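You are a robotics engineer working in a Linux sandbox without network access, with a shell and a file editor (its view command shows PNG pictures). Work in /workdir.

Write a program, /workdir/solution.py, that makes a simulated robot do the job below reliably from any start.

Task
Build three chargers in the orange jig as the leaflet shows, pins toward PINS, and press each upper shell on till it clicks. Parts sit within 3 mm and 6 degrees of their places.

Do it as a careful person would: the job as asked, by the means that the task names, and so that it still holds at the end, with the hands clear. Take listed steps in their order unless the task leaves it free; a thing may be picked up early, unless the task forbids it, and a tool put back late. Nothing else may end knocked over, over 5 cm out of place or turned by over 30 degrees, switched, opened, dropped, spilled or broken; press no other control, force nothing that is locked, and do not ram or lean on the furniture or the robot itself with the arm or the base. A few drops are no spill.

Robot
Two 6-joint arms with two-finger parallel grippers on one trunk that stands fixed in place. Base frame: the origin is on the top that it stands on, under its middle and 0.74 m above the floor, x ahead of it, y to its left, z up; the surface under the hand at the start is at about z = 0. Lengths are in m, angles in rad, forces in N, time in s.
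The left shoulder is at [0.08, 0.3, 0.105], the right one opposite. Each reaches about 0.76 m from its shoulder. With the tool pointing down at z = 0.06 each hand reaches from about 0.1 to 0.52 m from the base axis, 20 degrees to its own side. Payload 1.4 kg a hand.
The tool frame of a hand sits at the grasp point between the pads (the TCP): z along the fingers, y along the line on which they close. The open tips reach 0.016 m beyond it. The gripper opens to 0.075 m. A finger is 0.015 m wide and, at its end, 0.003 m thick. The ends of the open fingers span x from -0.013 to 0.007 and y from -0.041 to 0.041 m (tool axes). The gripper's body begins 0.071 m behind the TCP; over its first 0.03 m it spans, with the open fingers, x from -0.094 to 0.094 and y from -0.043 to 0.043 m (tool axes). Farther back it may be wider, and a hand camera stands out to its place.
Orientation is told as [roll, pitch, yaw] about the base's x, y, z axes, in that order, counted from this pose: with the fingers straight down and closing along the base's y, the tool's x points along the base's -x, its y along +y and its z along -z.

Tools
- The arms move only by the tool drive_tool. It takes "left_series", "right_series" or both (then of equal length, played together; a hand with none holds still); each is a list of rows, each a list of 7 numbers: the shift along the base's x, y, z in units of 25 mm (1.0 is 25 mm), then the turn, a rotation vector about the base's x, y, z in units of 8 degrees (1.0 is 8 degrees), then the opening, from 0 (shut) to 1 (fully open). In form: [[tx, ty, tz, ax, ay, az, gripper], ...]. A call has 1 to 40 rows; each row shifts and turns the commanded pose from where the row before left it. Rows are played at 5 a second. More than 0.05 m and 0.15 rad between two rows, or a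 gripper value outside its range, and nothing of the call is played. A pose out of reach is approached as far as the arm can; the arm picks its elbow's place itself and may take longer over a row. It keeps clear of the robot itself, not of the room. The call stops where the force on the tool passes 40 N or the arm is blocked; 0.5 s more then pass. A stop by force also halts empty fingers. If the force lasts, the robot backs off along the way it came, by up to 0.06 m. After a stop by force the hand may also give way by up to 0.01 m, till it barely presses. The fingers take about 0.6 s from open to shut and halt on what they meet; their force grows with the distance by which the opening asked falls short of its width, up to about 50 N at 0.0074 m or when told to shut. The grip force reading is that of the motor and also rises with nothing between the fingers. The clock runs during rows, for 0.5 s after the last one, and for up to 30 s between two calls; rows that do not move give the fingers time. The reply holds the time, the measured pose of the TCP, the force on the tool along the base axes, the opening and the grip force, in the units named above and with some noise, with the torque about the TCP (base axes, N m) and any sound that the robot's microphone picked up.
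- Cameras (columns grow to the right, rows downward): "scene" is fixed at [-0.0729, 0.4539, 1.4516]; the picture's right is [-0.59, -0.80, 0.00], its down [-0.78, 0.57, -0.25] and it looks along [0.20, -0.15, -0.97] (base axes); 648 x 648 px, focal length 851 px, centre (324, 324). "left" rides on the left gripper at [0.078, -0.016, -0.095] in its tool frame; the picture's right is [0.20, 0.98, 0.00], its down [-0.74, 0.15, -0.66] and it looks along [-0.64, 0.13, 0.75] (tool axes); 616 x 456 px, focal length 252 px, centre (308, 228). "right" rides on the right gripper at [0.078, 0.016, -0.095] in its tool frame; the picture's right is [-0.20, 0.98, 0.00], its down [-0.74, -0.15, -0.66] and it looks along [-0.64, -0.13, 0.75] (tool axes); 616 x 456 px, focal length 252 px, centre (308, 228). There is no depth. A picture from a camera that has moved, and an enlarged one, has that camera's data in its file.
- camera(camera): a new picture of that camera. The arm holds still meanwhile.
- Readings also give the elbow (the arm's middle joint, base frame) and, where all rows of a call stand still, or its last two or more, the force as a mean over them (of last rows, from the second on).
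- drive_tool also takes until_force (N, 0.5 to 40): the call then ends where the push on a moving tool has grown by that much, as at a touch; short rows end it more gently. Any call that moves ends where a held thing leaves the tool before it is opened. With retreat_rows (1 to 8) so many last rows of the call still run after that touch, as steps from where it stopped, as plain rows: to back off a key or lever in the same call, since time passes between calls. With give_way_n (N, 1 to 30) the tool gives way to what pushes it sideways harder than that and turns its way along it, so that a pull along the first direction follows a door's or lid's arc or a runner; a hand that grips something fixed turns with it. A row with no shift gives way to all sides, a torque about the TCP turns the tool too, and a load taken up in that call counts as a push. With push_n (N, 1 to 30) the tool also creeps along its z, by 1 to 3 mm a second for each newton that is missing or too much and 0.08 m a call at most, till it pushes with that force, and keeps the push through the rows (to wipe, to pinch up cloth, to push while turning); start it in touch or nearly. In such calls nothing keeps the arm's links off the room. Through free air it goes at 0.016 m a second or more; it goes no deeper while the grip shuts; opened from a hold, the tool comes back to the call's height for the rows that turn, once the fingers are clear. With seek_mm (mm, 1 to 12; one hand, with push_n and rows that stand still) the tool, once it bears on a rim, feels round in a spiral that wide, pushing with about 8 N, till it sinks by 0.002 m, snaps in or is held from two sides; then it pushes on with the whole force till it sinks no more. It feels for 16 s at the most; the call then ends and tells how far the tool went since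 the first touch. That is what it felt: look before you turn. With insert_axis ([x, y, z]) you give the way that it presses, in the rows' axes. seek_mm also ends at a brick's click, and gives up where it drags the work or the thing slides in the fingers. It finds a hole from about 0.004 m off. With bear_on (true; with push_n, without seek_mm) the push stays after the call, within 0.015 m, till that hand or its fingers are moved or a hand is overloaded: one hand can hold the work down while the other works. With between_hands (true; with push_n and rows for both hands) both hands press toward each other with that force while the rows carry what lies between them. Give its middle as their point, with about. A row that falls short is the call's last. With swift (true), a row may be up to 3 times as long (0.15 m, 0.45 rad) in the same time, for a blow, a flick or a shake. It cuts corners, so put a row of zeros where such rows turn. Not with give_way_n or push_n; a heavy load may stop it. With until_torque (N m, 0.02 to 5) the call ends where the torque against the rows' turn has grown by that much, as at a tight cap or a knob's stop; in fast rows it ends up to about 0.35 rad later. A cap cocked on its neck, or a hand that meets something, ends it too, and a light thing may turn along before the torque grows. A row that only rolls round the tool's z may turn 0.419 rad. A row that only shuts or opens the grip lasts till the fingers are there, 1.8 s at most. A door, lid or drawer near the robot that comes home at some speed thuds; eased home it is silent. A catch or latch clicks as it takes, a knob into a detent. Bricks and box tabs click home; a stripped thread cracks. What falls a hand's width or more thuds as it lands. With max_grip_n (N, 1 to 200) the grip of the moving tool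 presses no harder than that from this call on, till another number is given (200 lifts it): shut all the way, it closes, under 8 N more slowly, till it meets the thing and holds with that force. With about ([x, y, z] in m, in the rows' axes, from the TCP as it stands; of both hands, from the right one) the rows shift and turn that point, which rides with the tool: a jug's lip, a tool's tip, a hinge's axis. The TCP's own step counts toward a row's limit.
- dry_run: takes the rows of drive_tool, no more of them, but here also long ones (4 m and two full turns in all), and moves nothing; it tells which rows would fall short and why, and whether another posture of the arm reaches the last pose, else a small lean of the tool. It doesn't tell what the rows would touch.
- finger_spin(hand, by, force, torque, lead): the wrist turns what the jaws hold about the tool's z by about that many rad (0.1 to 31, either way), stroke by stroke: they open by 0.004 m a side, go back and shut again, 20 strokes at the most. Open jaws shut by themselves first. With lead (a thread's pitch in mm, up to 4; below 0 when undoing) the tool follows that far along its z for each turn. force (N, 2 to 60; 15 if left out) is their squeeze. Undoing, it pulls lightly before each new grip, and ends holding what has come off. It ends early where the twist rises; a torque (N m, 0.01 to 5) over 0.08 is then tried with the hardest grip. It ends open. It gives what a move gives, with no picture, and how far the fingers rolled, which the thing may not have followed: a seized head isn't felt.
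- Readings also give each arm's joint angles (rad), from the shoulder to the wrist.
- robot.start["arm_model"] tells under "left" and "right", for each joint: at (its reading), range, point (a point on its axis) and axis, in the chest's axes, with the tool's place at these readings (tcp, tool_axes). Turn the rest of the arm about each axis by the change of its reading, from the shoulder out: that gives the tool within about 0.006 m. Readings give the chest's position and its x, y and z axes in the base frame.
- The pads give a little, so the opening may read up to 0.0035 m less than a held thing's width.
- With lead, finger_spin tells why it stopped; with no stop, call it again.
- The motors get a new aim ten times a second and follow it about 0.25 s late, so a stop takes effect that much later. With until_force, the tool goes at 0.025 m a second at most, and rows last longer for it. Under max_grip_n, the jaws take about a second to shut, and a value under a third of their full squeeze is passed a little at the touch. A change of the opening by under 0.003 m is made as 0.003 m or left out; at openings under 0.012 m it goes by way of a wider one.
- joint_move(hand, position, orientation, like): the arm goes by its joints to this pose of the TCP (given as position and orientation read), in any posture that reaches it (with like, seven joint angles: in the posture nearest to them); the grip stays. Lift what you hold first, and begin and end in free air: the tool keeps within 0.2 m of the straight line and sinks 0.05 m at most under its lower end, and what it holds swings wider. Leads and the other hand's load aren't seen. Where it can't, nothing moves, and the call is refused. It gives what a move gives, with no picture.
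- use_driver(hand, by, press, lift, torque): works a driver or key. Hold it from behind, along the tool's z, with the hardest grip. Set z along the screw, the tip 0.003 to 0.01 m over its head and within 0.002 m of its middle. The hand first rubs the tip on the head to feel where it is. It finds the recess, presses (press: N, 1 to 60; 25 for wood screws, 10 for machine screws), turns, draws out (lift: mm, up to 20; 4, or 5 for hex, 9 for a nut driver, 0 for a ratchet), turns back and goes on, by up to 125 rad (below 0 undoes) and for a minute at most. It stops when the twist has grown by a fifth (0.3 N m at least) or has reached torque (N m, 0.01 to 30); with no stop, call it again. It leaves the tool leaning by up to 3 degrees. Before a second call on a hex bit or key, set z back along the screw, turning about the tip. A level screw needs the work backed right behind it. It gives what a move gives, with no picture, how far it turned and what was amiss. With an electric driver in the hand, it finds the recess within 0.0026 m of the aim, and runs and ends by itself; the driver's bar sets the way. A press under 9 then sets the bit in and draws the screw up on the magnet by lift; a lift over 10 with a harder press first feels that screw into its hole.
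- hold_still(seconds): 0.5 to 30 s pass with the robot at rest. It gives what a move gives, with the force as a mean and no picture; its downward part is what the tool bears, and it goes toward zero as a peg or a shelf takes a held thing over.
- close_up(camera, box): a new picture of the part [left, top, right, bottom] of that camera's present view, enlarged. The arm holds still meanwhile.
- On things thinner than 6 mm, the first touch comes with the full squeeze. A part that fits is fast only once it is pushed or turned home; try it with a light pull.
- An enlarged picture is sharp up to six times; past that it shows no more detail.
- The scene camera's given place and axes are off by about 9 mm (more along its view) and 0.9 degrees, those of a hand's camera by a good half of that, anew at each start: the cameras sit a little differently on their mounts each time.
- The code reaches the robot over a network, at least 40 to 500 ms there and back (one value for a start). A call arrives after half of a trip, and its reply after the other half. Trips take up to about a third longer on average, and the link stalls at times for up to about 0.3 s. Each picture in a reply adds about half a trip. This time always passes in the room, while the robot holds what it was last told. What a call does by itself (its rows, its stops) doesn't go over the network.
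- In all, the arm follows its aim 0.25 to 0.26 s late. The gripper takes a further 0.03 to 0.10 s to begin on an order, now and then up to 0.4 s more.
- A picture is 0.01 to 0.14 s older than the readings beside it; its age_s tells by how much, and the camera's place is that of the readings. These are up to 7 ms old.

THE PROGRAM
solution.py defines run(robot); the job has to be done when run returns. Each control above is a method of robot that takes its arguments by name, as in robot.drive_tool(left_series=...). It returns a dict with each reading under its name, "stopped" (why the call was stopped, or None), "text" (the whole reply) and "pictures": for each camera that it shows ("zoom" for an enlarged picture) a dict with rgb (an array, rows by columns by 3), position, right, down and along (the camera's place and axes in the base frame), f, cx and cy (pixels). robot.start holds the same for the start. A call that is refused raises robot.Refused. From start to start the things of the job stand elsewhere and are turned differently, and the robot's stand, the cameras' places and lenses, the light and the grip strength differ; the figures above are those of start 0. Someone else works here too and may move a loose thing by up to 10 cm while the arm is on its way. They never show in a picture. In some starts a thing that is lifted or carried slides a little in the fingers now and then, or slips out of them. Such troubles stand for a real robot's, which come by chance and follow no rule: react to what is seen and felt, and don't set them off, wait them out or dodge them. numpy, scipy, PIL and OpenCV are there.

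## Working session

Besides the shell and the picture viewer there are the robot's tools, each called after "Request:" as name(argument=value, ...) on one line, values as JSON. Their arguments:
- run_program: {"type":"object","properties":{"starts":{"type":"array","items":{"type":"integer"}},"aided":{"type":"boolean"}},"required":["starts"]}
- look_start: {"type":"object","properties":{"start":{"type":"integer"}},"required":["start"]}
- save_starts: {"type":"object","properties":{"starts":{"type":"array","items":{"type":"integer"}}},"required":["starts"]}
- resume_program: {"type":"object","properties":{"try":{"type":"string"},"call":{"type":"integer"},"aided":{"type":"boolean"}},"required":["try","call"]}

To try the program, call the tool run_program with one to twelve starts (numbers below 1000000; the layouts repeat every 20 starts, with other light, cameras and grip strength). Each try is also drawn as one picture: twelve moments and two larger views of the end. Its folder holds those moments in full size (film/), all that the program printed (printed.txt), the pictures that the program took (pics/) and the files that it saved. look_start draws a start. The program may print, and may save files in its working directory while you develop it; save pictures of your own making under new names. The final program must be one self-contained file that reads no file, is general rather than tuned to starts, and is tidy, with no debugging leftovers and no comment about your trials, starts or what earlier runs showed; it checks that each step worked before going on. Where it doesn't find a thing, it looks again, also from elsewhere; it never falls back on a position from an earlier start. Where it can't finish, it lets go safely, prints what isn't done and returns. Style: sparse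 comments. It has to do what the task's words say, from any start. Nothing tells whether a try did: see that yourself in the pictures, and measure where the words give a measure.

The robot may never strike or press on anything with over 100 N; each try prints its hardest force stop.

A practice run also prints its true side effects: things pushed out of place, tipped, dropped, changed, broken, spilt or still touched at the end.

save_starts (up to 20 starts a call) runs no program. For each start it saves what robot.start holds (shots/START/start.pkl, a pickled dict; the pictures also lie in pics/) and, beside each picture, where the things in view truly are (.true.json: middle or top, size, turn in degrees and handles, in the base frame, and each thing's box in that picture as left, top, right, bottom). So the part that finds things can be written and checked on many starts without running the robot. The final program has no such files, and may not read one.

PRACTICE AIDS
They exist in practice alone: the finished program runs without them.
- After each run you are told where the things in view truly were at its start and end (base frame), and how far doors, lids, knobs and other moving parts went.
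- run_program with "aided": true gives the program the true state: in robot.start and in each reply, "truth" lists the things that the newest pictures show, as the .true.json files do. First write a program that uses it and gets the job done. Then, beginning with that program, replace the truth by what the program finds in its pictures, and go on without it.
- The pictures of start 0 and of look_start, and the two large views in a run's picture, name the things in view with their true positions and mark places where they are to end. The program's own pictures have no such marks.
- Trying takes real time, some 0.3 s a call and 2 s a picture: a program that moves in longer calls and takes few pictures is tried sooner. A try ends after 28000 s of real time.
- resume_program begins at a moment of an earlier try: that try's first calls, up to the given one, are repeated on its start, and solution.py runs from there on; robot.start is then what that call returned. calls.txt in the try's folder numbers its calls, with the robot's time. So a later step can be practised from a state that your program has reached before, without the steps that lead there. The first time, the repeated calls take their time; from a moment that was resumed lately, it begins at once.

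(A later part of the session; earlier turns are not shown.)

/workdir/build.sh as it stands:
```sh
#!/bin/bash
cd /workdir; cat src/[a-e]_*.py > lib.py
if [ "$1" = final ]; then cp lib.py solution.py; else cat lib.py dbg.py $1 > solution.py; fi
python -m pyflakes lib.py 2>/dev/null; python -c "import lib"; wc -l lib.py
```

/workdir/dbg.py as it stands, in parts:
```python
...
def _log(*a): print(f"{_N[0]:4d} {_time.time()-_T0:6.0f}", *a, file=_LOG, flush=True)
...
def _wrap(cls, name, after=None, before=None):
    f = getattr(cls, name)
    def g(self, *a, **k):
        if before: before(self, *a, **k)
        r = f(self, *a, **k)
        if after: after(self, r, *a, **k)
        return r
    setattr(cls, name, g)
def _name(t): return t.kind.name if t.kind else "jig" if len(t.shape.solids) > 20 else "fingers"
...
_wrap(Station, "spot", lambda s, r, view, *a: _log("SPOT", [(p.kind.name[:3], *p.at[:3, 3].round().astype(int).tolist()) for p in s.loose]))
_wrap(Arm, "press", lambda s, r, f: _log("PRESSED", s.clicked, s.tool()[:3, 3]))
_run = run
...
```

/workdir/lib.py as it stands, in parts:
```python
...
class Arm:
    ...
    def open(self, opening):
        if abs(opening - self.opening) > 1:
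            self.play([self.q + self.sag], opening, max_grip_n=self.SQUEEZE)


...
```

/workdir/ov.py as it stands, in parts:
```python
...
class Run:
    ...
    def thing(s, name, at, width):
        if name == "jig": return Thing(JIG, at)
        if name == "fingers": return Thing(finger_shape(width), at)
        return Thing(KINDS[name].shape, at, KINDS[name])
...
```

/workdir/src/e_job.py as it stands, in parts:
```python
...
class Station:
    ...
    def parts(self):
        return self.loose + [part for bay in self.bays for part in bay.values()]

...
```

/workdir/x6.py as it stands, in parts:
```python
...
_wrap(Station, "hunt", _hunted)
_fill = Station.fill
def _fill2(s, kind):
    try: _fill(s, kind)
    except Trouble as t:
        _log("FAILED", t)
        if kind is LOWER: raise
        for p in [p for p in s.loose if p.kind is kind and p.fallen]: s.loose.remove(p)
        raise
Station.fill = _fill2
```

View /workdir/tmp/ov.png

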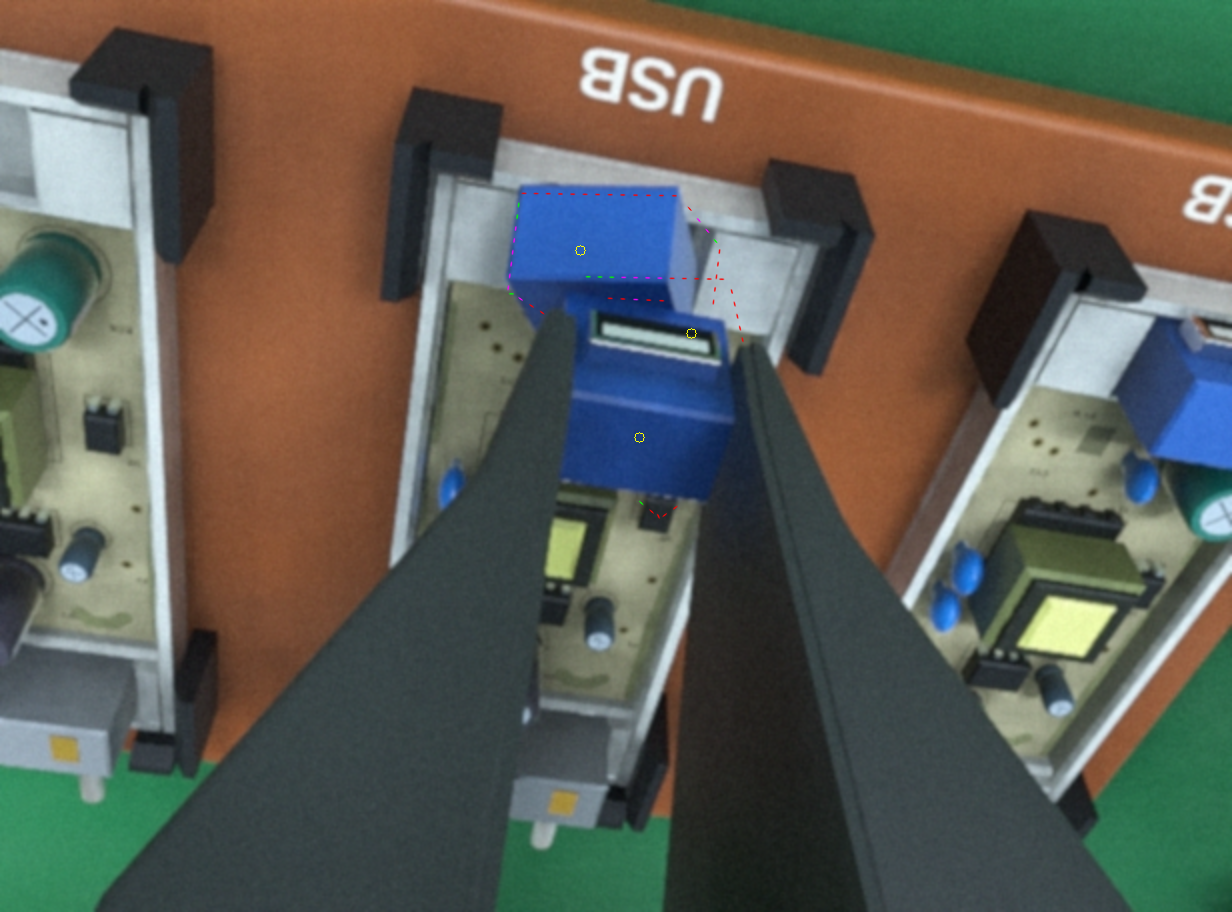

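```bash
cd /workdir && python - <<'EOF'
s = open("x6.py").read()
i = s.index("_fill = Station.fill")
s = s[:i] + '''_fill = Station.fill
def _fill2(s, kind):
    try: _fill(s, kind)
    except Trouble as t:
        _log("FAILED", t)
        for p in [p for p in s.loose if p.kind is kind and p.fallen]: s.loose.remove(p)
Station.fill = _fill2
_hunt = Station.hunt
def _hunt2(s, part):
    s._hunts = getattr(s, "_hunts", {}); n = s._hunts[part] = s._hunts.get(part, 0) + 1
    if n <= 4: _hunt(s, part)
    if part not in s.loose: s._gone = getattr(s, "_gone", []) + [part.kind]
Station.hunt = _hunt2
Station.lacking = lambda s, kind: sum(p.kind is kind for p in s.parts()) + getattr(s, "_gone", []).count(kind) < 3
'''
open("x6.py", "w").write(s)
s = open("dbg.py").read()
s = s.replace('''_wrap(Arm, "press"''', '''def _strays(s, thing, spread):
    _REC.setdefault("hunts", []).append(dict(n=s.n, name=_name(thing), was=thing.at, camera=s.camera, things=[(_name(t), t.at) for t in s.things], width=2 * (s.things[0].shape.pts[:, 1].max() - 28)))
_wrap(View, "strays", before=_strays)
_wrap(Arm, "press"''')
open("dbg.py", "w").write(s)
EOF
./build.sh x6.py
```

```text
1344 lib.py
```

Request:
run_program(starts=[40,41,42,43,44,49,50,51,53,55,56,58])

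```text
start 40: the program ran to its end; ended at 1807 s after 1113 calls; force stops 0; side effects: none; picture: runs/026_start40/film.png
truly, at the start (base frame, m): lower shell middle [0.164, 0.524, 0.009], turned -107.0 degrees; charger board middle [0.277, 0.491, 0.013], turned -107.0 degrees; pin block middle [0.378, 0.016, 0.014], turned -88.0 degrees; port block middle [0.345, 0.471, 0.014], turned -107.0 degrees; heat shield middle [0.444, 0.018, 0.013], turned -88.0 degrees; lower shell middle [0.185, 0.597, 0.009], turned -107.0 degrees; charger board middle [0.299, 0.564, 0.013], turned -107.0 degrees; pin block middle [0.381, -0.06, 0.014], turned -88.0 degrees; port block middle [0.366, 0.543, 0.014], turned -107.0 degrees; heat shield middle [0.446, -0.058, 0.013], turned -88.0 degrees; lower shell middle [0.207, 0.67, 0.009], turned -107.0 degrees; charger board middle [0.32, 0.636, 0.013], turned -107.0 degrees; pin block middle [0.383, -0.136, 0.014], turned -88.0 degrees; port block middle [0.388, 0.616, 0.014], turned -107.0 degrees; heat shield middle [0.449, -0.134, 0.013], turned -88.0 degrees; upper shell middle [0.274, 0.012, 0.013], turned -88.0 degrees
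truly, at the end (base frame, m): lower shell middle [0.305, 0.25, 0.017], turned -90.0 degrees; charger board middle [0.306, 0.173, 0.023], turned -90.0 degrees; port block middle [0.257, 0.25, 0.024], turned -90.0 degrees; lower shell middle [0.305, 0.328, 0.017], turned -90.0 degrees; pin block middle [0.441, 0.263, 0.015], turned -63.0 degrees; port block middle [0.147, 0.045, 0.009], turned -56.0 degrees; lower shell middle [0.305, 0.172, 0.017], turned -90.0 degrees; pin block middle [0.362, 0.173, 0.024], turned -90.0 degrees; port block middle [0.257, 0.329, 0.024], turned -90.0 degrees; heat shield middle [0.298, 0.172, 0.026], turned -90.0 degrees; upper shell middle [0.305, 0.328, 0.031], turned -90.0 degrees; upper shell middle [0.305, 0.25, 0.031], turned -90.0 degrees; upper shell middle [0.157, 0.159, 0.009], turned 111.0 degrees; black kitting tray middle [0.257, 0.576, 0.005], turned -107.0 degrees; load stick middle [0.263, 0.792, 0.033], turned 90.0 degrees; load stick middle [0.314, 0.792, 0.033], turned 90.0 degrees
test drop; trying again
test drop; trying again
the board isn't where it was; trying again
test drop; trying again
test drop; trying again
the right arm fell short; trying again
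the right arm fell short; trying again
the right arm fell short; trying again
test drop; trying again
the heat shield isn't where it was; trying again
the heat shield isn't where it was; trying again
test drop; trying again
the upper shell isn't where it was; trying again
the upper shell isn't where it was; trying again
the upper shell isn't where it was; trying again
charger 1: done
charger 2: not done, it lacks its pin block
charger 3: not done, it lacks its port block, upper shell, click
real 2316 s, cpu 110 s

start 41: the program ran to its end; ended at 1624 s after 1070 calls; force stops 0; side effects: none; picture: runs/026_start41/film.png
truly, at the start (base frame, m): lower shell middle [0.275, 0.479, 0.009], turned -92.0 degrees; charger board middle [0.393, 0.474, 0.013], turned -92.0 degrees; pin block middle [0.351, -0.014, 0.014], turned -113.0 degrees; port block middle [0.463, 0.471, 0.014], turned -92.0 degrees; heat shield middle [0.411, -0.039, 0.013], turned -113.0 degrees; lower shell middle [0.278, 0.555, 0.009], turned -92.0 degrees; charger board middle [0.396, 0.55, 0.013], turned -92.0 degrees; pin block middle [0.321, -0.084, 0.014], turned -113.0 degrees; port block middle [0.466, 0.547, 0.014], turned -92.0 degrees; heat shield middle [0.381, -0.109, 0.013], turned -113.0 degrees; lower shell middle [0.281, 0.631, 0.009], turned -92.0 degrees; charger board middle [0.399, 0.626, 0.013], turned -92.0 degrees; pin block middle [0.291, -0.154, 0.014], turned -113.0 degrees; port block middle [0.469, 0.623, 0.014], turned -92.0 degrees; heat shield middle [0.352, -0.179, 0.013], turned -113.0 degrees; upper shell middle [0.255, 0.027, 0.013], turned -113.0 degrees
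truly, at the end (base frame, m): lower shell middle [0.305, 0.172, 0.017], turned -90.0 degrees; port block middle [0.158, 0.13, 0.01], turned 91.0 degrees; lower shell middle [0.305, 0.25, 0.017], turned -90.0 degrees; pin block middle [0.361, 0.25, 0.024], turned -90.0 degrees; port block middle [0.257, 0.25, 0.024], turned -90.0 degrees; lower shell middle [0.305, 0.328, 0.017], turned -90.0 degrees; pin block middle [0.361, 0.173, 0.024], turned -90.0 degrees; port block middle [0.258, 0.172, 0.024], turned -90.0 degrees; upper shell middle [0.305, 0.328, 0.031], turned -90.0 degrees; upper shell middle [0.305, 0.25, 0.031], turned -90.0 degrees; upper shell middle [0.305, 0.172, 0.031], turned -90.0 degrees; black kitting tray middle [0.353, 0.552, 0.005], turned -92.0 degrees; load stick middle [0.263, 0.792, 0.033], turned 90.0 degrees; load stick middle [0.314, 0.792, 0.033], turned 90.0 degrees; grey kitting tray middle [0.294, -0.072, 0.005], turned -113.0 degrees; load stick middle [0.365, 0.792, 0.033], turned 90.0 degrees
test drop; trying again
test drop; trying again
the board isn't where it was; trying again
the pin block isn't where it was; trying again
test drop; trying again
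test drop; trying again
the port block isn't where it was; trying again
the fingers missed the port block; trying again
test drop; trying again
the heat shield isn't where it was; trying again
test drop; trying again
charger 1: not done, it lacks its port block
charger 2: not done, it lacks its pin block, heat shield
charger 3: done
real 2086 s, cpu 122 s

start 42: the program ran to its end; ended at 1848 s after 1592 calls; force stops 0; side effects: none; picture: runs/026_start42/film.png
truly, at the start (base frame, m): lower shell middle [0.186, 0.48, 0.009], turned -95.0 degrees; charger board middle [0.304, 0.47, 0.013], turned -95.0 degrees; pin block middle [0.292, 0.01, 0.014], turned -88.0 degrees; port block middle [0.374, 0.465, 0.014], turned -95.0 degrees; heat shield middle [0.358, 0.012, 0.013], turned -88.0 degrees; lower shell middle [0.192, 0.556, 0.009], turned -95.0 degrees; charger board middle [0.31, 0.546, 0.013], turned -95.0 degrees; pin block middle [0.295, -0.066, 0.014], turned -88.0 degrees; port block middle [0.38, 0.54, 0.014], turned -95.0 degrees; heat shield middle [0.36, -0.064, 0.013], turned -88.0 degrees; lower shell middle [0.199, 0.632, 0.009], turned -95.0 degrees; charger board middle [0.316, 0.622, 0.013], turned -95.0 degrees; pin block middle [0.297, -0.142, 0.014], turned -88.0 degrees; port block middle [0.387, 0.616, 0.014], turned -95.0 degrees; heat shield middle [0.362, -0.14, 0.013], turned -88.0 degrees; upper shell middle [0.188, 0.006, 0.013], turned -88.0 degrees
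truly, at the end (base frame, m): lower shell middle [0.305, 0.25, 0.017], turned -90.0 degrees; charger board middle [0.304, 0.172, 0.023], turned -90.0 degrees; pin block middle [0.362, 0.328, 0.024], turned -91.0 degrees; port block middle [0.256, 0.172, 0.024], turned -90.0 degrees; heat shield middle [0.299, 0.328, 0.026], turned -90.0 degrees; lower shell middle [0.305, 0.328, 0.017], turned -90.0 degrees; charger board middle [0.305, 0.251, 0.023], turned -90.0 degrees; pin block middle [0.362, 0.251, 0.024], turned -90.0 degrees; port block middle [0.257, 0.251, 0.024], turned -90.0 degrees; lower shell middle [0.305, 0.171, 0.017], turned -90.0 degrees; charger board middle [0.306, 0.328, 0.023], turned -90.0 degrees; pin block middle [0.36, 0.171, 0.024], turned -90.0 degrees; port block middle [0.258, 0.329, 0.025], turned 90.0 degrees; heat shield middle [0.295, 0.171, 0.026], turned -90.0 degrees; upper shell middle [0.197, -0.005, 0.013], turned -89.0 degrees; upper shell middle [0.297, 0.213, 0.04], turned -90.0 degrees
test drop; trying again
test drop; trying again
test drop; trying again
test drop; trying again
no way was found to bring the port block within reach; trying again
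no way was found to bring the port block within reach; trying again
the port block isn't seated; trying again
test drop; trying again
test drop; trying again
the fingers missed the upper shell; trying again
the fingers missed the upper shell; trying again
the fingers missed the upper shell; trying again
the fingers missed the upper shell; trying again
the jig doesn't show where it was; trying again
the jig doesn't show where it was; trying again
the jig doesn't show where it was; trying again
something is in the upper shell's way; trying again
the jig doesn't show where it was; trying again
the jig doesn't show where it was; trying again
the jig doesn't show where it was; trying again
something is in the upper shell's way; trying again
the jig doesn't show where it was; trying again
charger 1: not done, it lacks its port block, upper shell, click
charger 2: not done, it lacks its heat shield, upper shell, click
charger 3: not done, it lacks its upper shell, click
real 2531 s, cpu 143 s

start 43: the program ran to its end; ended at 4661 s after 3822 calls; force stops 0; side effects: none; picture: runs/026_start43/film.png
truly, at the start (base frame, m): lower shell middle [0.245, 0.472, 0.009], turned -103.0 degrees; charger board middle [0.36, 0.445, 0.013], turned -103.0 degrees; pin block middle [0.278, 0.033, 0.014], turned -71.0 degrees; port block middle [0.429, 0.429, 0.014], turned -103.0 degrees; heat shield middle [0.34, 0.054, 0.013], turned -71.0 degrees; lower shell middle [0.262, 0.546, 0.009], turned -103.0 degrees; charger board middle [0.377, 0.519, 0.013], turned -103.0 degrees; pin block middle [0.302, -0.039, 0.014], turned -71.0 degrees; port block middle [0.446, 0.503, 0.014], turned -103.0 degrees; heat shield middle [0.365, -0.018, 0.013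], turned -71.0 degrees; lower shell middle [0.28, 0.62, 0.009], turned -103.0 degrees; charger board middle [0.395, 0.593, 0.013], turned -103.0 degrees; pin block middle [0.327, -0.111, 0.014], turned -71.0 degrees; port block middle [0.464, 0.577, 0.014], turned -103.0 degrees; heat shield middle [0.389, -0.09, 0.013], turned -71.0 degrees; upper shell middle [0.179, 0.0, 0.013], turned -71.0 degrees
truly, at the end (base frame, m): lower shell middle [0.241, 0.472, 0.009], turned -106.0 degrees; charger board middle [0.304, 0.171, 0.021], turned -90.0 degrees; pin block middle [0.278, 0.033, 0.014], turned -71.0 degrees; port block middle [0.436, 0.408, 0.014], turned -106.0 degrees; heat shield middle [0.18, 0.143, 0.009], turned -87.0 degrees; lower shell middle [0.289, 0.515, 0.009], turned -124.0 degrees; charger board middle [0.307, 0.229, 0.021], turned -93.0 degrees; pin block middle [0.321, -0.041, 0.014], turned -74.0 degrees; port block middle [0.467, 0.502, 0.014], turned -103.0 degrees; heat shield middle [0.363, -0.024, 0.013], turned -72.0 degrees; lower shell middle [0.327, 0.317, 0.025], turned 76.0 degrees; charger board middle [0.252, 0.386, 0.009], turned 110.0 degrees; pin block middle [0.327, -0.111, 0.014], turned -71.0 degrees; port block middle [0.463, 0.577, 0.014], turned -103.0 degrees; heat shield middle [0.389, -0.09, 0.013], turned -71.0 degrees; upper shell middle [0.19, -0.017, 0.013], turned -72.0 degrees
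g again
the pin block isn't where it was; trying again
the pin block isn't where it was; trying again
the pin block isn't where it was; trying again
the pin block isn't where it was; trying again
the port block isn't where it was; trying again
the port block isn't where it was; trying again
the port block isn't where it was; trying again
the port block isn't where it was; trying again
the port block isn't where it was; trying again
the port block isn't where it was; trying again
the port block isn't where it was; trying again
the port block isn't where it was; trying again
the port block isn't where it was; trying again
the port block isn't where it was; trying again
the port block isn't where it was; trying again
the port block isn't where it was; trying again
the port block isn't where it was; trying again
the port block isn't where it was; trying again
the heat shield isn't where it was; trying again
the heat shield isn't where it was; trying again
the heat shield isn't where it was; trying again
the heat shield won't go into its seat; trying again
the heat shield won't go into its seat; trying again
test drop; trying again
the heat shield isn't where it was; trying again
the heat shield isn't where it was; trying again
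the heat shield isn't where it was; trying again
the heat shield won't go into its seat; trying again
the heat shield won't go into its seat; trying again
the heat shield won't go into its seat; trying again
the heat shield won't go into its seat; trying again
the upper shell won't go into its seat; trying again
the upper shell won't go into its seat; trying again
test drop; trying again
the upper shell won't go into its seat; trying again
the upper shell won't go into its seat; trying again
the upper shell won't go into its seat; trying again
the upper shell won't go into its seat; trying again
the upper shell won't go into its seat; trying again
the upper shell won't go into its seat; trying again
the upper shell won't go into its seat; trying again
the upper shell won't go into its seat; trying again
the upper shell won't go into its seat; trying again
the upper shell won't go into its seat; trying again
charger 1: not done, it lacks its lower shell, board, pin block, port block, heat shield, upper shell, click
charger 2: not done, it lacks its lower shell, pin block, port block, heat shield, upper shell, click
charger 3: not done, it lacks its lower shell, pin block, port block, heat shield, upper shell, click
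real 6571 s, cpu 253 s

start 44: the program ran to its end; ended at 2928 s after 2211 calls; force stops 0; side effects: none; picture: runs/026_start44/film.png
truly, at the start (base frame, m): lower shell middle [0.262, 0.272, 0.009], turned -105.0 degrees; charger board middle [0.376, 0.242, 0.013], turned -105.0 degrees; pin block middle [0.354, -0.206, 0.014], turned -94.0 degrees; port block middle [0.444, 0.224, 0.014], turned -105.0 degrees; heat shield middle [0.42, -0.211, 0.013], turned -94.0 degrees; lower shell middle [0.281, 0.346, 0.009], turned -105.0 degrees; charger board middle [0.395, 0.315, 0.013], turned -105.0 degrees; pin block middle [0.349, -0.282, 0.014], turned -94.0 degrees; port block middle [0.464, 0.297, 0.014], turned -105.0 degrees; heat shield middle [0.414, -0.287, 0.013], turned -94.0 degrees; lower shell middle [0.301, 0.419, 0.009], turned -105.0 degrees; charger board middle [0.415, 0.389, 0.013], turned -105.0 degrees; pin block middle [0.343, -0.358, 0.014], turned -94.0 degrees; port block middle [0.483, 0.371, 0.014], turned -105.0 degrees; heat shield middle [0.408, -0.363, 0.013], turned -94.0 degrees; upper shell middle [0.25, -0.198, 0.013], turned -94.0 degrees
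truly, at the end (base frame, m): lower shell middle [0.305, 0.05, 0.017], turned -90.0 degrees; charger board middle [0.305, -0.028, 0.021], turned -90.0 degrees; pin block middle [0.361, 0.049, 0.024], turned -90.0 degrees; port block middle [0.186, 0.016, 0.007], turned -66.0 degrees; heat shield middle [0.278, 0.082, 0.029], turned 92.0 degrees; lower shell middle [0.348, 0.176, 0.021], turned -105.0 degrees; charger board middle [0.305, 0.049, 0.023], turned -90.0 degrees; pin block middle [0.361, -0.028, 0.022], turned -90.0 degrees; port block middle [0.257, 0.049, 0.024], turned -90.0 degrees; heat shield middle [0.304, 0.049, 0.026], turned -90.0 degrees; lower shell middle [0.305, 0.128, 0.017], turned -90.0 degrees; pin block middle [0.362, 0.129, 0.024], turned -90.0 degrees; port block middle [0.258, 0.129, 0.024], turned -90.0 degrees; heat shield middle [0.302, -0.028, 0.023], turned -90.0 degrees; upper shell middle [0.25, -0.198, 0.013], turned -94.0 degrees; upper shell middle [0.164, 0.056, 0.009], turned -66.0 degrees
test drop; trying again
the fingers missed the lower shell; trying again
the fingers missed the lower shell; trying again
the lower shell isn't where it was; trying again
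the fingers missed the lower shell; trying again
test drop; trying again
the pin block isn't where it was; trying again
test drop; trying again
the pin block isn't where it was; trying again
test drop; trying again
the port block isn't where it was; trying again
test drop; trying again
the upper shell isn't seated; trying again
test drop; trying again
the upper shell won't go over the blocks; trying again
something is in the upper shell's way; trying again
the upper shell won't go into its seat; trying again
the upper shell won't go over the blocks; trying again
the upper shell won't go into its seat; trying again
the fingers didn't get down beside the upper shell; trying again
the fingers didn't get down beside the upper shell; trying again
the upper shell won't go over the blocks; trying again
the upper shell won't go over the blocks; trying again
charger 1: not done, it lacks its heat shield
charger 2: not done, it lacks its upper shell, click
charger 3: not done, it lacks its lower shell, port block, upper shell, click
real 4670 s, cpu 156 s

start 49: the program crashed; ended at 191 s after 140 calls; force stops 0; side effects: none; picture: runs/026_start49/film.png
truly, at the start (base frame, m): lower shell middle [0.247, 0.296, 0.009], turned -102.0 degrees; charger board middle [0.362, 0.271, 0.013], turned -102.0 degrees; pin block middle [0.327, -0.168, 0.014], turned -73.0 degrees; port block middle [0.432, 0.257, 0.014], turned -102.0 degrees; heat shield middle [0.39, -0.149, 0.013], turned -73.0 degrees; lower shell middle [0.263, 0.37, 0.009], turned -102.0 degrees; charger board middle [0.378, 0.346, 0.013], turned -102.0 degrees; pin block middle [0.35, -0.241, 0.014], turned -73.0 degrees; port block middle [0.447, 0.331, 0.014], turned -102.0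 degrees; heat shield middle [0.412, -0.221, 0.013], turned -73.0 degrees; lower shell middle [0.278, 0.444, 0.009], turned -102.0 degrees; charger board middle [0.394, 0.42, 0.013], turned -102.0 degrees; pin block middle [0.372, -0.313, 0.014], turned -73.0 degrees; port block middle [0.463, 0.406, 0.014], turned -102.0 degrees; heat shield middle [0.435, -0.294, 0.013], turned -73.0 degrees; upper shell middle [0.228, -0.199, 0.013], turned -73.0 degrees
truly, at the end (base frame, m): lower shell middle [0.247, 0.296, 0.009], turned -102.0 degrees; charger board middle [0.362, 0.271, 0.013], turned -102.0 degrees; pin block middle [0.327, -0.168, 0.014], turned -73.0 degrees; port block middle [0.432, 0.257, 0.014], turned -102.0 degrees; heat shield middle [0.39, -0.149, 0.013], turned -73.0 degrees; lower shell middle [0.263, 0.37, 0.009], turned -102.0 degrees; charger board middle [0.378, 0.346, 0.013], turned -102.0 degrees; pin block middle [0.35, -0.241, 0.014], turned -73.0 degrees; port block middle [0.447, 0.331, 0.014], turned -102.0 degrees; heat shield middle [0.412, -0.221, 0.013], turned -73.0 degrees; lower shell middle [0.162, 0.002, 0.005], turned -92.0 degrees; charger board middle [0.394, 0.42, 0.013], turned -102.0 degrees; pin block middle [0.372, -0.313, 0.014], turned -73.0 degrees; port block middle [0.463, 0.406, 0.014], turned -102.0 degrees; heat shield middle [0.435, -0.294, 0.013], turned -73.0 degrees; upper shell middle [0.228, -0.199, 0.013], turned -73.0 degrees
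test drop; trying again
real 282 s, cpu 26 s
Traceback (most recent call last):
  File "solution.py", line 1416, in run
    try: _run(_Robot(robot))
         ~~~~^^^^^^^^^^^^^^^
  File "solution.py", line 1341, in run
    station.build()
    ~~~~~~~~~~~~~^^
  File "solution.py", line 1324, in build
    self.fill(kind)
    ~~~~~~~~~^^^^^^
  File "solution.py", line 1448, in _fill2
    try: _fill(s, kind)
         ~~~~~^^^^^^^^^
  File "solution.py", line 1308, in fill
    self.bring(part, bay, plan)
    ~~~~~~~~~~^^^^^^^^^^^^^^^^^
  File "solution.py", line 1291, in bring
    self.pick(arm, part, grip)
    ~~~~~~~~~^^^^^^^^^^^^^^^^^
  File "solution.py", line 1372, in g
    r = f(self, *a, **k)
  File "solution.py", line 1141, in pick
    self.use(arm).open(arm.span + (8 if covers(self.jig, part.at) else 16))
    ~~~~~~~~~~~~~~~~~~^^^^^^^^^^^^^^^^^^^^^^^^^^^^^^^^^^^^^^^^^^^^^^^^^^^^^
  File "solution.py", line 1372, in g
    r = f(self, *a, **k)
  File "solution.py", line 805, in open
    self.play([self.q + self.sag], opening, max_grip_n=self.SQUEEZE)
    ~~~~~~~~~^^^^^^^^^^^^^^^^^^^^^^^^^^^^^^^^^^^^^^^^^^^^^^^^^^^^^^^
  File "solution.py", line 1430, in _play2
    if not _DROP.pop("on", False): return _play(s, path, opening, **o)
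                                          ~~~~~^^^^^^^^^^^^^^^^^^^^^^^
  File "solution.py", line 705, in play
    self.take(self.robot.drive_tool(**{self.name + "_series": rows[first:first + 40]}, **options))
              ~~~~~~~~~~~~~~~~~~~~~^^^^^^^^^^^^^^^^^^^^^^^^^^^^^^^^^^^^^^^^^^^^^^^^^^^^^^^^^^^^^^
  File "solution.py", line 1360, in call
    rep = getattr(s.r, name)(**kw); _N[0] += 1
Refused: 1.696 is not a number from 0 to 1

start 50: the program crashed; ended at 397 s after 200 calls; force stops 0; side effects: none; picture: runs/026_start50/film.png
truly, at the start (base frame, m): lower shell middle [0.225, 0.288, 0.009], turned -95.0 degrees; charger board middle [0.343, 0.278, 0.013], turned -95.0 degrees; pin block middle [0.395, -0.196, 0.014], turned -107.0 degrees; port block middle [0.413, 0.272, 0.014], turned -95.0 degrees; heat shield middle [0.458, -0.215, 0.013], turned -107.0 degrees; lower shell middle [0.232, 0.363, 0.009], turned -95.0 degrees; charger board middle [0.349, 0.354, 0.013], turned -95.0 degrees; pin block middle [0.374, -0.269, 0.014], turned -107.0 degrees; port block middle [0.42, 0.348, 0.014], turned -95.0 degrees; heat shield middle [0.436, -0.287, 0.013], turned -107.0 degrees; lower shell middle [0.238, 0.439, 0.009], turned -95.0 degrees; charger board middle [0.356, 0.429, 0.013], turned -95.0 degrees; pin block middle [0.352, -0.342, 0.014], turned -107.0 degrees; port block middle [0.426, 0.424, 0.014], turned -95.0 degrees; heat shield middle [0.415, -0.36, 0.013], turned -107.0 degrees; upper shell middle [0.295, -0.166, 0.013], turned -107.0 degrees
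truly, at the end (base frame, m): lower shell middle [0.305, 0.05, 0.017], turned -90.0 degrees; charger board middle [0.389, 0.146, 0.026], turned -80.0 degrees; pin block middle [0.395, -0.196, 0.014], turned -107.0 degrees; heat shield middle [0.458, -0.215, 0.013], turned -107.0 degrees; lower shell middle [0.305, -0.028, 0.017], turned -90.0 degrees; charger board middle [0.306, 0.05, 0.023], turned -90.0 degrees; pin block middle [0.374, -0.269, 0.014], turned -107.0 degrees; heat shield middle [0.436, -0.287, 0.013], turned -107.0 degrees; lower shell middle [0.305, 0.128, 0.017], turned -90.0 degrees; charger board middle [0.306, 0.127, 0.023], turned -90.0 degrees; pin block middle [0.352, -0.342, 0.014], turned -107.0 degrees; heat shield middle [0.415, -0.36, 0.013], turned -107.0 degrees; upper shell middle [0.295, -0.166, 0.013], turned -107.0 degrees; upper shell middle [0.273, -0.239, 0.013], turned -107.0 degrees; upper shell middle [0.252, -0.312, 0.013], turned -107.0 degrees; grey kitting tray middle [0.345, -0.26, 0.005], turned -107.0 degrees
test drop; trying again
test drop; trying again
real 510 s, cpu 32 s
Traceback (most recent call last):
  File "solution.py", line 1416, in run
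    try: _run(_Robot(robot))
         ~~~~^^^^^^^^^^^^^^^
  File "solution.py", line 1341, in run
    station.build()
    ~~~~~~~~~~~~~^^
  File "solution.py", line 1324, in build
    self.fill(kind)
    ~~~~~~~~~^^^^^^
  File "solution.py", line 1448, in _fill2
    try: _fill(s, kind)
         ~~~~~^^^^^^^^^
  File "solution.py", line 1308, in fill
    self.bring(part, bay, plan)
    ~~~~~~~~~~^^^^^^^^^^^^^^^^^
  File "solution.py", line 1291, in bring
    self.pick(arm, part, grip)
    ~~~~~~~~~^^^^^^^^^^^^^^^^^
  File "solution.py", line 1372, in g
    r = f(self, *a, **k)
  File "solution.py", line 1141, in pick
    self.use(arm).open(arm.span + (8 if covers(self.jig, part.at) else 16))
    ~~~~~~~~~~~~~~~~~~^^^^^^^^^^^^^^^^^^^^^^^^^^^^^^^^^^^^^^^^^^^^^^^^^^^^^
  File "solution.py", line 1372, in g
    r = f(self, *a, **k)
  File "solution.py", line 805, in open
    self.play([self.q + self.sag], opening, max_grip_n=self.SQUEEZE)
    ~~~~~~~~~^^^^^^^^^^^^^^^^^^^^^^^^^^^^^^^^^^^^^^^^^^^^^^^^^^^^^^^
  File "solution.py", line 1430, in _play2
    if not _DROP.pop("on", False): return _play(s, path, opening, **o)
                                          ~~~~~^^^^^^^^^^^^^^^^^^^^^^^
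  File "solution.py", line 705, in play
    self.take(self.robot.drive_tool(**{self.name + "_series": rows[first:first + 40]}, **options))
              ~~~~~~~~~~~~~~~~~~~~~^^^^^^^^^^^^^^^^^^^^^^^^^^^^^^^^^^^^^^^^^^^^^^^^^^^^^^^^^^^^^^
  File "solution.py", line 1360, in call
    rep = getattr(s.r, name)(**kw); _N[0] += 1
Refused: 1.12 is not a number from 0 to 1

start 51: the program crashed; ended at 139 s after 83 calls; force stops 0; side effects: none; picture: runs/026_start51/film.png
truly, at the start (base frame, m): lower shell middle [0.174, 0.481, 0.009], turned -101.0 degrees; charger board middle [0.29, 0.459, 0.013], turned -101.0 degrees; pin block middle [0.327, -0.007, 0.014], turned -100.0 degrees; port block middle [0.359, 0.446, 0.014], turned -101.0 degrees; heat shield middle [0.392, -0.019, 0.013], turned -100.0 degrees; lower shell middle [0.188, 0.555, 0.009], turned -101.0 degrees; charger board middle [0.304, 0.534, 0.013], turned -101.0 degrees; pin block middle [0.313, -0.082, 0.014], turned -100.0 degrees; port block middle [0.373, 0.521, 0.014], turned -101.0 degrees; heat shield middle [0.378, -0.094, 0.013], turned -100.0 degrees; lower shell middle [0.202, 0.63, 0.009], turned -101.0 degrees; charger board middle [0.318, 0.608, 0.013], turned -101.0 degrees; pin block middle [0.3, -0.156, 0.014], turned -100.0 degrees; port block middle [0.387, 0.595, 0.014], turned -101.0 degrees; heat shield middle [0.364, -0.168, 0.013], turned -100.0 degrees; upper shell middle [0.224, 0.012, 0.013], turned -100.0 degrees
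truly, at the end (base frame, m): lower shell middle [0.174, 0.481, 0.009], turned -101.0 degrees; charger board middle [0.29, 0.459, 0.013], turned -101.0 degrees; pin block middle [0.327, -0.007, 0.014], turned -100.0 degrees; port block middle [0.359, 0.446, 0.014], turned -101.0 degrees; heat shield middle [0.392, -0.019, 0.013], turned -100.0 degrees; lower shell middle [0.188, 0.555, 0.009], turned -101.0 degrees; charger board middle [0.304, 0.534, 0.013], turned -101.0 degrees; pin block middle [0.313, -0.082, 0.014], turned -100.0 degrees; port block middle [0.373, 0.521, 0.014], turned -101.0 degrees; heat shield middle [0.378, -0.094, 0.013], turned -100.0 degrees; lower shell middle [0.323, 0.376, 0.018], turned -90.0 degrees; charger board middle [0.318, 0.608, 0.013], turned -101.0 degrees; pin block middle [0.3, -0.156, 0.014], turned -100.0 degrees; port block middle [0.387, 0.595, 0.014], turned -101.0 degrees; heat shield middle [0.364, -0.168, 0.013], turned -100.0 degrees; upper shell middle [0.224, 0.012, 0.013], turned -100.0 degrees
test drop; trying again
the lower shell isn't where it was; trying again
real 219 s, cpu 35 s
Traceback (most recent call last):
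  File "solution.py", line 1416, in run
    try: _run(_Robot(robot))
         ~~~~^^^^^^^^^^^^^^^
  File "solution.py", line 1341, in run
    station.build()
    ~~~~~~~~~~~~~^^
  File "solution.py", line 1324, in build
    self.fill(kind)
    ~~~~~~~~~^^^^^^
  File "solution.py", line 1448, in _fill2
    try: _fill(s, kind)
         ~~~~~^^^^^^^^^
  File "solution.py", line 1308, in fill
    self.bring(part, bay, plan)
    ~~~~~~~~~~^^^^^^^^^^^^^^^^^
  File "solution.py", line 1291, in bring
    self.pick(arm, part, grip)
    ~~~~~~~~~^^^^^^^^^^^^^^^^^
  File "solution.py", line 1372, in g
    r = f(self, *a, **k)
  File "solution.py", line 1141, in pick
    self.use(arm).open(arm.span + (8 if covers(self.jig, part.at) else 16))
    ~~~~~~~~~~~~~~~~~~^^^^^^^^^^^^^^^^^^^^^^^^^^^^^^^^^^^^^^^^^^^^^^^^^^^^^
  File "solution.py", line 1372, in g
    r = f(self, *a, **k)
  File "solution.py", line 805, in open
    self.play([self.q + self.sag], opening, max_grip_n=self.SQUEEZE)
    ~~~~~~~~~^^^^^^^^^^^^^^^^^^^^^^^^^^^^^^^^^^^^^^^^^^^^^^^^^^^^^^^
  File "solution.py", line 1430, in _play2
    if not _DROP.pop("on", False): return _play(s, path, opening, **o)
                                          ~~~~~^^^^^^^^^^^^^^^^^^^^^^^
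  File "solution.py", line 705, in play
    self.take(self.robot.drive_tool(**{self.name + "_series": rows[first:first + 40]}, **options))
              ~~~~~~~~~~~~~~~~~~~~~^^^^^^^^^^^^^^^^^^^^^^^^^^^^^^^^^^^^^^^^^^^^^^^^^^^^^^^^^^^^^^
  File "solution.py", line 1360, in call
    rep = getattr(s.r, name)(**kw); _N[0] += 1
Refused: 1.696 is not a number from 0 to 1

start 53: the program ran to its end; ended at 1557 s after 1009 calls; force stops 0; side effects: none; picture: runs/026_start53/film.png
truly, at the start (base frame, m): lower shell middle [0.246, 0.229, 0.009], turned -82.0 degrees; charger board middle [0.363, 0.246, 0.013], turned -82.0 degrees; pin block middle [0.318, -0.15, 0.014], turned -77.0 degrees; port block middle [0.433, 0.256, 0.014], turned -82.0 degrees; heat shield middle [0.382, -0.136, 0.013], turned -77.0 degrees; lower shell middle [0.235, 0.304, 0.009], turned -82.0 degrees; charger board middle [0.352, 0.321, 0.013], turned -82.0 degrees; pin block middle [0.335, -0.224, 0.014], turned -77.0 degrees; port block middle [0.421, 0.332, 0.014], turned -82.0 degrees; heat shield middle [0.399, -0.21, 0.013], turned -77.0 degrees; lower shell middle [0.224, 0.379, 0.009], turned -82.0 degrees; charger board middle [0.34, 0.396, 0.013], turned -82.0 degrees; pin block middle [0.352, -0.299, 0.014], turned -77.0 degrees; port block middle [0.41, 0.407, 0.014], turned -82.0 degrees; heat shield middle [0.416, -0.284, 0.013], turned -77.0 degrees; upper shell middle [0.216, -0.174, 0.013], turned -77.0 degrees
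truly, at the end (base frame, m): lower shell middle [0.305, -0.028, 0.017], turned -90.0 degrees; pin block middle [0.361, 0.049, 0.024], turned -90.0 degrees; port block middle [0.303, 0.011, 0.019], turned -93.0 degrees; lower shell middle [0.305, 0.05, 0.017], turned -90.0 degrees; pin block middle [0.361, -0.028, 0.024], turned -90.0 degrees; port block middle [0.257, 0.049, 0.024], turned -90.0 degrees; lower shell middle [0.305, 0.128, 0.017], turned -90.0 degrees; charger board middle [0.305, 0.128, 0.023], turned -90.0 degrees; pin block middle [0.366, -0.273, 0.014], turned -79.0 degrees; port block middle [0.257, 0.128, 0.024], turned -91.0 degrees; heat shield middle [0.416, -0.284, 0.013], turned -77.0 degrees; upper shell middle [0.305, 0.05, 0.031], turned -90.0 degrees; upper shell middle [0.305, -0.028, 0.031], turned -90.0 degrees; upper shell middle [0.305, 0.128, 0.031], turned -90.0 degrees; load stick middle [0.314, 0.592, 0.033], turned 90.0 degrees; black kitting tray middle [0.309, 0.315, 0.005], turned -82.0 degrees
test drop; trying again
the lower shell isn't where it was; trying again
test drop; trying again
test drop; trying again
test drop; trying again
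the fingers missed the port block; trying again
the port block isn't where it was; trying again
the port block isn't where it was; trying again
the port block isn't where it was; trying again
test drop; trying again
the fingers missed the heat shield; trying again
the heat shield isn't where it was; trying again
something is in the heat shield's way; trying again
the right arm stopped in row 22 (right hand): the held thing left the tool; the commanded pose is now the measured one; trying again
test drop; trying again
charger 1: not done, it lacks its pin block, heat shield
charger 2: done
charger 3: not done, it lacks its port block
real 1998 s, cpu 115 s

start 55: the program ran to its end; ended at 1726 s after 954 calls; force stops 0; side effects: none; picture: runs/026_start55/film.png
truly, at the start (base frame, m): lower shell middle [0.211, 0.452, 0.009], turned -83.0 degrees; charger board middle [0.329, 0.466, 0.013], turned -83.0 degrees; pin block middle [0.292, 0.027, 0.014], turned -107.0 degrees; port block middle [0.399, 0.475, 0.014], turned -83.0 degrees; heat shield middle [0.354, 0.007, 0.013], turned -107.0 degrees; lower shell middle [0.202, 0.527, 0.009], turned -83.0 degrees; charger board middle [0.319, 0.541, 0.013], turned -83.0 degrees; pin block middle [0.269, -0.046, 0.014], turned -107.0 degrees; port block middle [0.389, 0.55, 0.014], turned -83.0 degrees; heat shield middle [0.332, -0.066, 0.013], turned -107.0 degrees; lower shell middle [0.193, 0.603, 0.009], turned -83.0 degrees; charger board middle [0.31, 0.617, 0.013], turned -83.0 degrees; pin block middle [0.246, -0.118, 0.014], turned -107.0 degrees; port block middle [0.38, 0.625, 0.014], turned -83.0 degrees; heat shield middle [0.309, -0.138, 0.013], turned -107.0 degrees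; upper shell middle [0.192, 0.058, 0.013], turned -107.0 degrees
truly, at the end (base frame, m): lower shell middle [0.305, 0.172, 0.017], turned -90.0 degrees; pin block middle [0.361, 0.329, 0.024], turned -90.0 degrees; port block middle [0.258, 0.173, 0.024], turned -90.0 degrees; lower shell middle [0.304, 0.392, 0.005], turned -89.0 degrees; charger board middle [0.306, 0.173, 0.023], turned -91.0 degrees; pin block middle [0.361, 0.25, 0.022], turned -90.0 degrees; heat shield middle [0.301, 0.173, 0.026], turned -90.0 degrees; lower shell middle [0.305, 0.328, 0.017], turned -90.0 degrees; charger board middle [0.305, 0.328, 0.023], turned -90.0 degrees; pin block middle [0.357, 0.098, 0.01], turned -95.0 degrees; port block middle [0.316, 0.449, 0.013], turned -125.0 degrees; heat shield middle [0.309, -0.138, 0.013], turned -107.0 degrees; upper shell middle [0.268, 0.134, 0.019], turned -106.0 degrees; upper shell middle [0.305, 0.25, 0.026], turned -90.0 degrees; upper shell middle [0.149, -0.093, 0.013], turned -107.0 degrees; black kitting tray middle [0.277, 0.538, 0.005], turned -83.0 degrees
test drop; trying again
no way was found to bring the lower shell within reach; trying again
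no way was found to bring the lower shell within reach; trying again
no way was found to bring the lower shell within reach; trying again
no way was found to bring the lower shell within reach; trying again
test drop; trying again
test drop; trying again
test drop; trying again
the heat shield isn't where it was; trying again
test drop; trying again
no way was found to bring the upper shell within reach; trying again
no way was found to bring the upper shell within reach; trying again
no way was found to bring the upper shell within reach; trying again
no way was found to bring the upper shell within reach; trying again
the upper shell isn't seated; trying again
no way was found to bring the upper shell within reach; trying again
no way was found to bring the upper shell within reach; trying again
no way was found to bring the upper shell within reach; trying again
no way was found to bring the upper shell within reach; trying again
the jig doesn't show where it was; trying again
the jig doesn't show where it was; trying again
the jig doesn't show where it was; trying again
the jig doesn't show where it was; trying again
charger 1: not done, it lacks its port block, heat shield, upper shell, click
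charger 2: not done, it lacks its lower shell, upper shell, click
charger 3: not done, it lacks its pin block, upper shell, click
real 2168 s, cpu 209 s

start 56: the program ran to its end; ended at 1631 s after 1614 calls; force stops 0; side effects: none; picture: runs/026_start56/film.png
truly, at the start (base frame, m): lower shell middle [0.248, 0.436, 0.009], turned -61.0 degrees; charger board middle [0.352, 0.493, 0.013], turned -61.0 degrees; pin block middle [0.349, 0.061, 0.014], turned -86.0 degrees; port block middle [0.414, 0.526, 0.014], turned -61.0 degrees; heat shield middle [0.414, 0.066, 0.013], turned -86.0 degrees; lower shell middle [0.212, 0.503, 0.009], turned -61.0 degrees; charger board middle [0.315, 0.559, 0.013], turned -61.0 degrees; pin block middle [0.355, -0.014, 0.014], turned -86.0 degrees; port block middle [0.377, 0.593, 0.014], turned -61.0 degrees; heat shield middle [0.42, -0.009, 0.013], turned -86.0 degrees; lower shell middle [0.175, 0.569, 0.009], turned -61.0 degrees; charger board middle [0.279, 0.626, 0.013], turned -61.0 degrees; pin block middle [0.361, -0.09, 0.014], turned -86.0 degrees; port block middle [0.341, 0.66, 0.014], turned -61.0 degrees; heat shield middle [0.426, -0.085, 0.013], turned -86.0 degrees; upper shell middle [0.245, 0.053, 0.013], turned -86.0 degrees
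truly, at the end (base frame, m): lower shell middle [0.305, 0.172, 0.017], turned -90.0 degrees; charger board middle [0.304, 0.249, 0.023], turned -90.0 degrees; pin block middle [0.4, 0.247, 0.016], turned -111.0 degrees; port block middle [0.256, 0.25, 0.024], turned -90.0 degrees; heat shield middle [0.313, 0.276, 0.038], turned -78.0 degrees; lower shell middle [0.305, 0.25, 0.017], turned -90.0 degrees; charger board middle [0.315, 0.296, 0.032], turned -101.0 degrees; pin block middle [0.361, 0.25, 0.024], turned -90.0 degrees; port block middle [0.257, 0.328, 0.024], turned -90.0 degrees; heat shield middle [0.292, 0.249, 0.026], turned -88.0 degrees; lower shell middle [0.305, 0.329, 0.017], turned -90.0 degrees; charger board middle [0.305, 0.329, 0.023], turned -90.0 degrees; pin block middle [0.362, 0.172, 0.024], turned -90.0 degrees; port block middle [0.122, -0.118, 0.007], turned 111.0 degrees; upper shell middle [0.305, 0.249, 0.032], turned -90.0 degrees; upper shell middle [0.319, 0.109, 0.017], turned 90.0 degrees
test drop; trying again
test drop; trying again
test drop; trying again
test drop; trying again
the port block isn't where it was; trying again
no way was found to bring the port block within reach; trying again
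something is in the heat shield's way; trying again
test drop; trying again
the heat shield isn't seated; trying again
the upper shell won't go over the blocks; trying again
test drop; trying again
the upper shell isn't where it was; trying again
the fingers missed the upper shell; trying again
the upper shell isn't where it was; trying again
the upper shell isn't where it was; trying again
charger 1: not done, it lacks its pin block, heat shield, upper shell, click
charger 2: done
charger 3: not done, it lacks its board, port block, heat shield
real 2347 s, cpu 163 s

start 58: the program ran to its end; ended at 1683 s after 1240 calls; force stops 0; side effects: none; picture: runs/026_start58/film.png
truly, at the start (base frame, m): lower shell middle [0.282, 0.222, 0.009], turned -77.0 degrees; charger board middle [0.397, 0.248, 0.013], turned -77.0 degrees; pin block middle [0.362, -0.234, 0.014], turned -102.0 degrees; port block middle [0.466, 0.263, 0.014], turned -77.0 degrees; heat shield middle [0.426, -0.248, 0.013], turned -102.0 degrees; lower shell middle [0.266, 0.297, 0.009], turned -77.0 degrees; charger board middle [0.381, 0.322, 0.013], turned -77.0 degrees; pin block middle [0.346, -0.309, 0.014], turned -102.0 degrees; port block middle [0.45, 0.337, 0.014], turned -77.0 degrees; heat shield middle [0.41, -0.323, 0.013], turned -102.0 degrees; lower shell middle [0.249, 0.371, 0.009], turned -77.0 degrees; charger board middle [0.364, 0.396, 0.013], turned -77.0 degrees; pin block middle [0.33, -0.383, 0.014], turned -102.0 degrees; port block middle [0.433, 0.412, 0.014], turned -77.0 degrees; heat shield middle [0.393, -0.397, 0.013], turned -102.0 degrees; upper shell middle [0.26, -0.212, 0.013], turned -102.0 degrees
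truly, at the end (base frame, m): lower shell middle [0.305, -0.078, 0.017], turned -90.0 degrees; charger board middle [0.305, -0.078, 0.023], turned -90.0 degrees; pin block middle [0.361, 0.078, 0.025], turned 90.0 degrees; lower shell middle [0.305, 0.0, 0.017], turned -90.0 degrees; port block middle [0.186, -0.031, 0.007], turned 20.0 degrees; heat shield middle [0.262, -0.047, 0.032], turned -127.0 degrees; lower shell middle [0.305, 0.078, 0.017], turned -90.0 degrees; charger board middle [0.306, 0.078, 0.023], turned -90.0 degrees; pin block middle [0.361, -0.077, 0.024], turned -89.0 degrees; heat shield middle [0.296, -0.077, 0.026], turned -89.0 degrees; upper shell middle [0.305, 0.078, 0.031], turned -90.0 degrees; upper shell middle [0.305, 0.0, 0.031], turned -90.0 degrees; upper shell middle [0.32, -0.148, 0.009], turned -94.0 degrees; load stick middle [0.263, 0.542, 0.033], turned 90.0 degrees; load stick middle [0.314, 0.542, 0.033], turned 90.0 degrees; load stick middle [0.263, 0.599, 0.033], turned 90.0 degrees
test drop; trying again
test drop; trying again
the left arm fell short; trying again
test drop; trying again
the pin block won't go into its seat; trying again
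test drop; trying again
the fingers missed the port block; trying again
the port block isn't where it was; trying again
the fingers missed the port block; trying again
test drop; trying again
test drop; trying again
the fingers didn't get down beside the upper shell; trying again
the fingers didn't get down beside the upper shell; trying again
the fingers didn't get down beside the upper shell; trying again
the fingers didn't get down beside the upper shell; trying again
the fingers didn't get down beside the upper shell; trying again
the fingers didn't get down beside the upper shell; trying again
the fingers didn't get down beside the upper shell; trying again
the fingers didn't get down beside the upper shell; trying again
the fingers didn't get down beside the upper shell; trying again
the fingers didn't get down beside the upper shell; trying again
the fingers didn't get down beside the upper shell; trying again
charger 1: not done, it lacks its heat shield
charger 2: done
charger 3: not done, it lacks its port block, upper shell, click
real 2196 s, cpu 122 s
```

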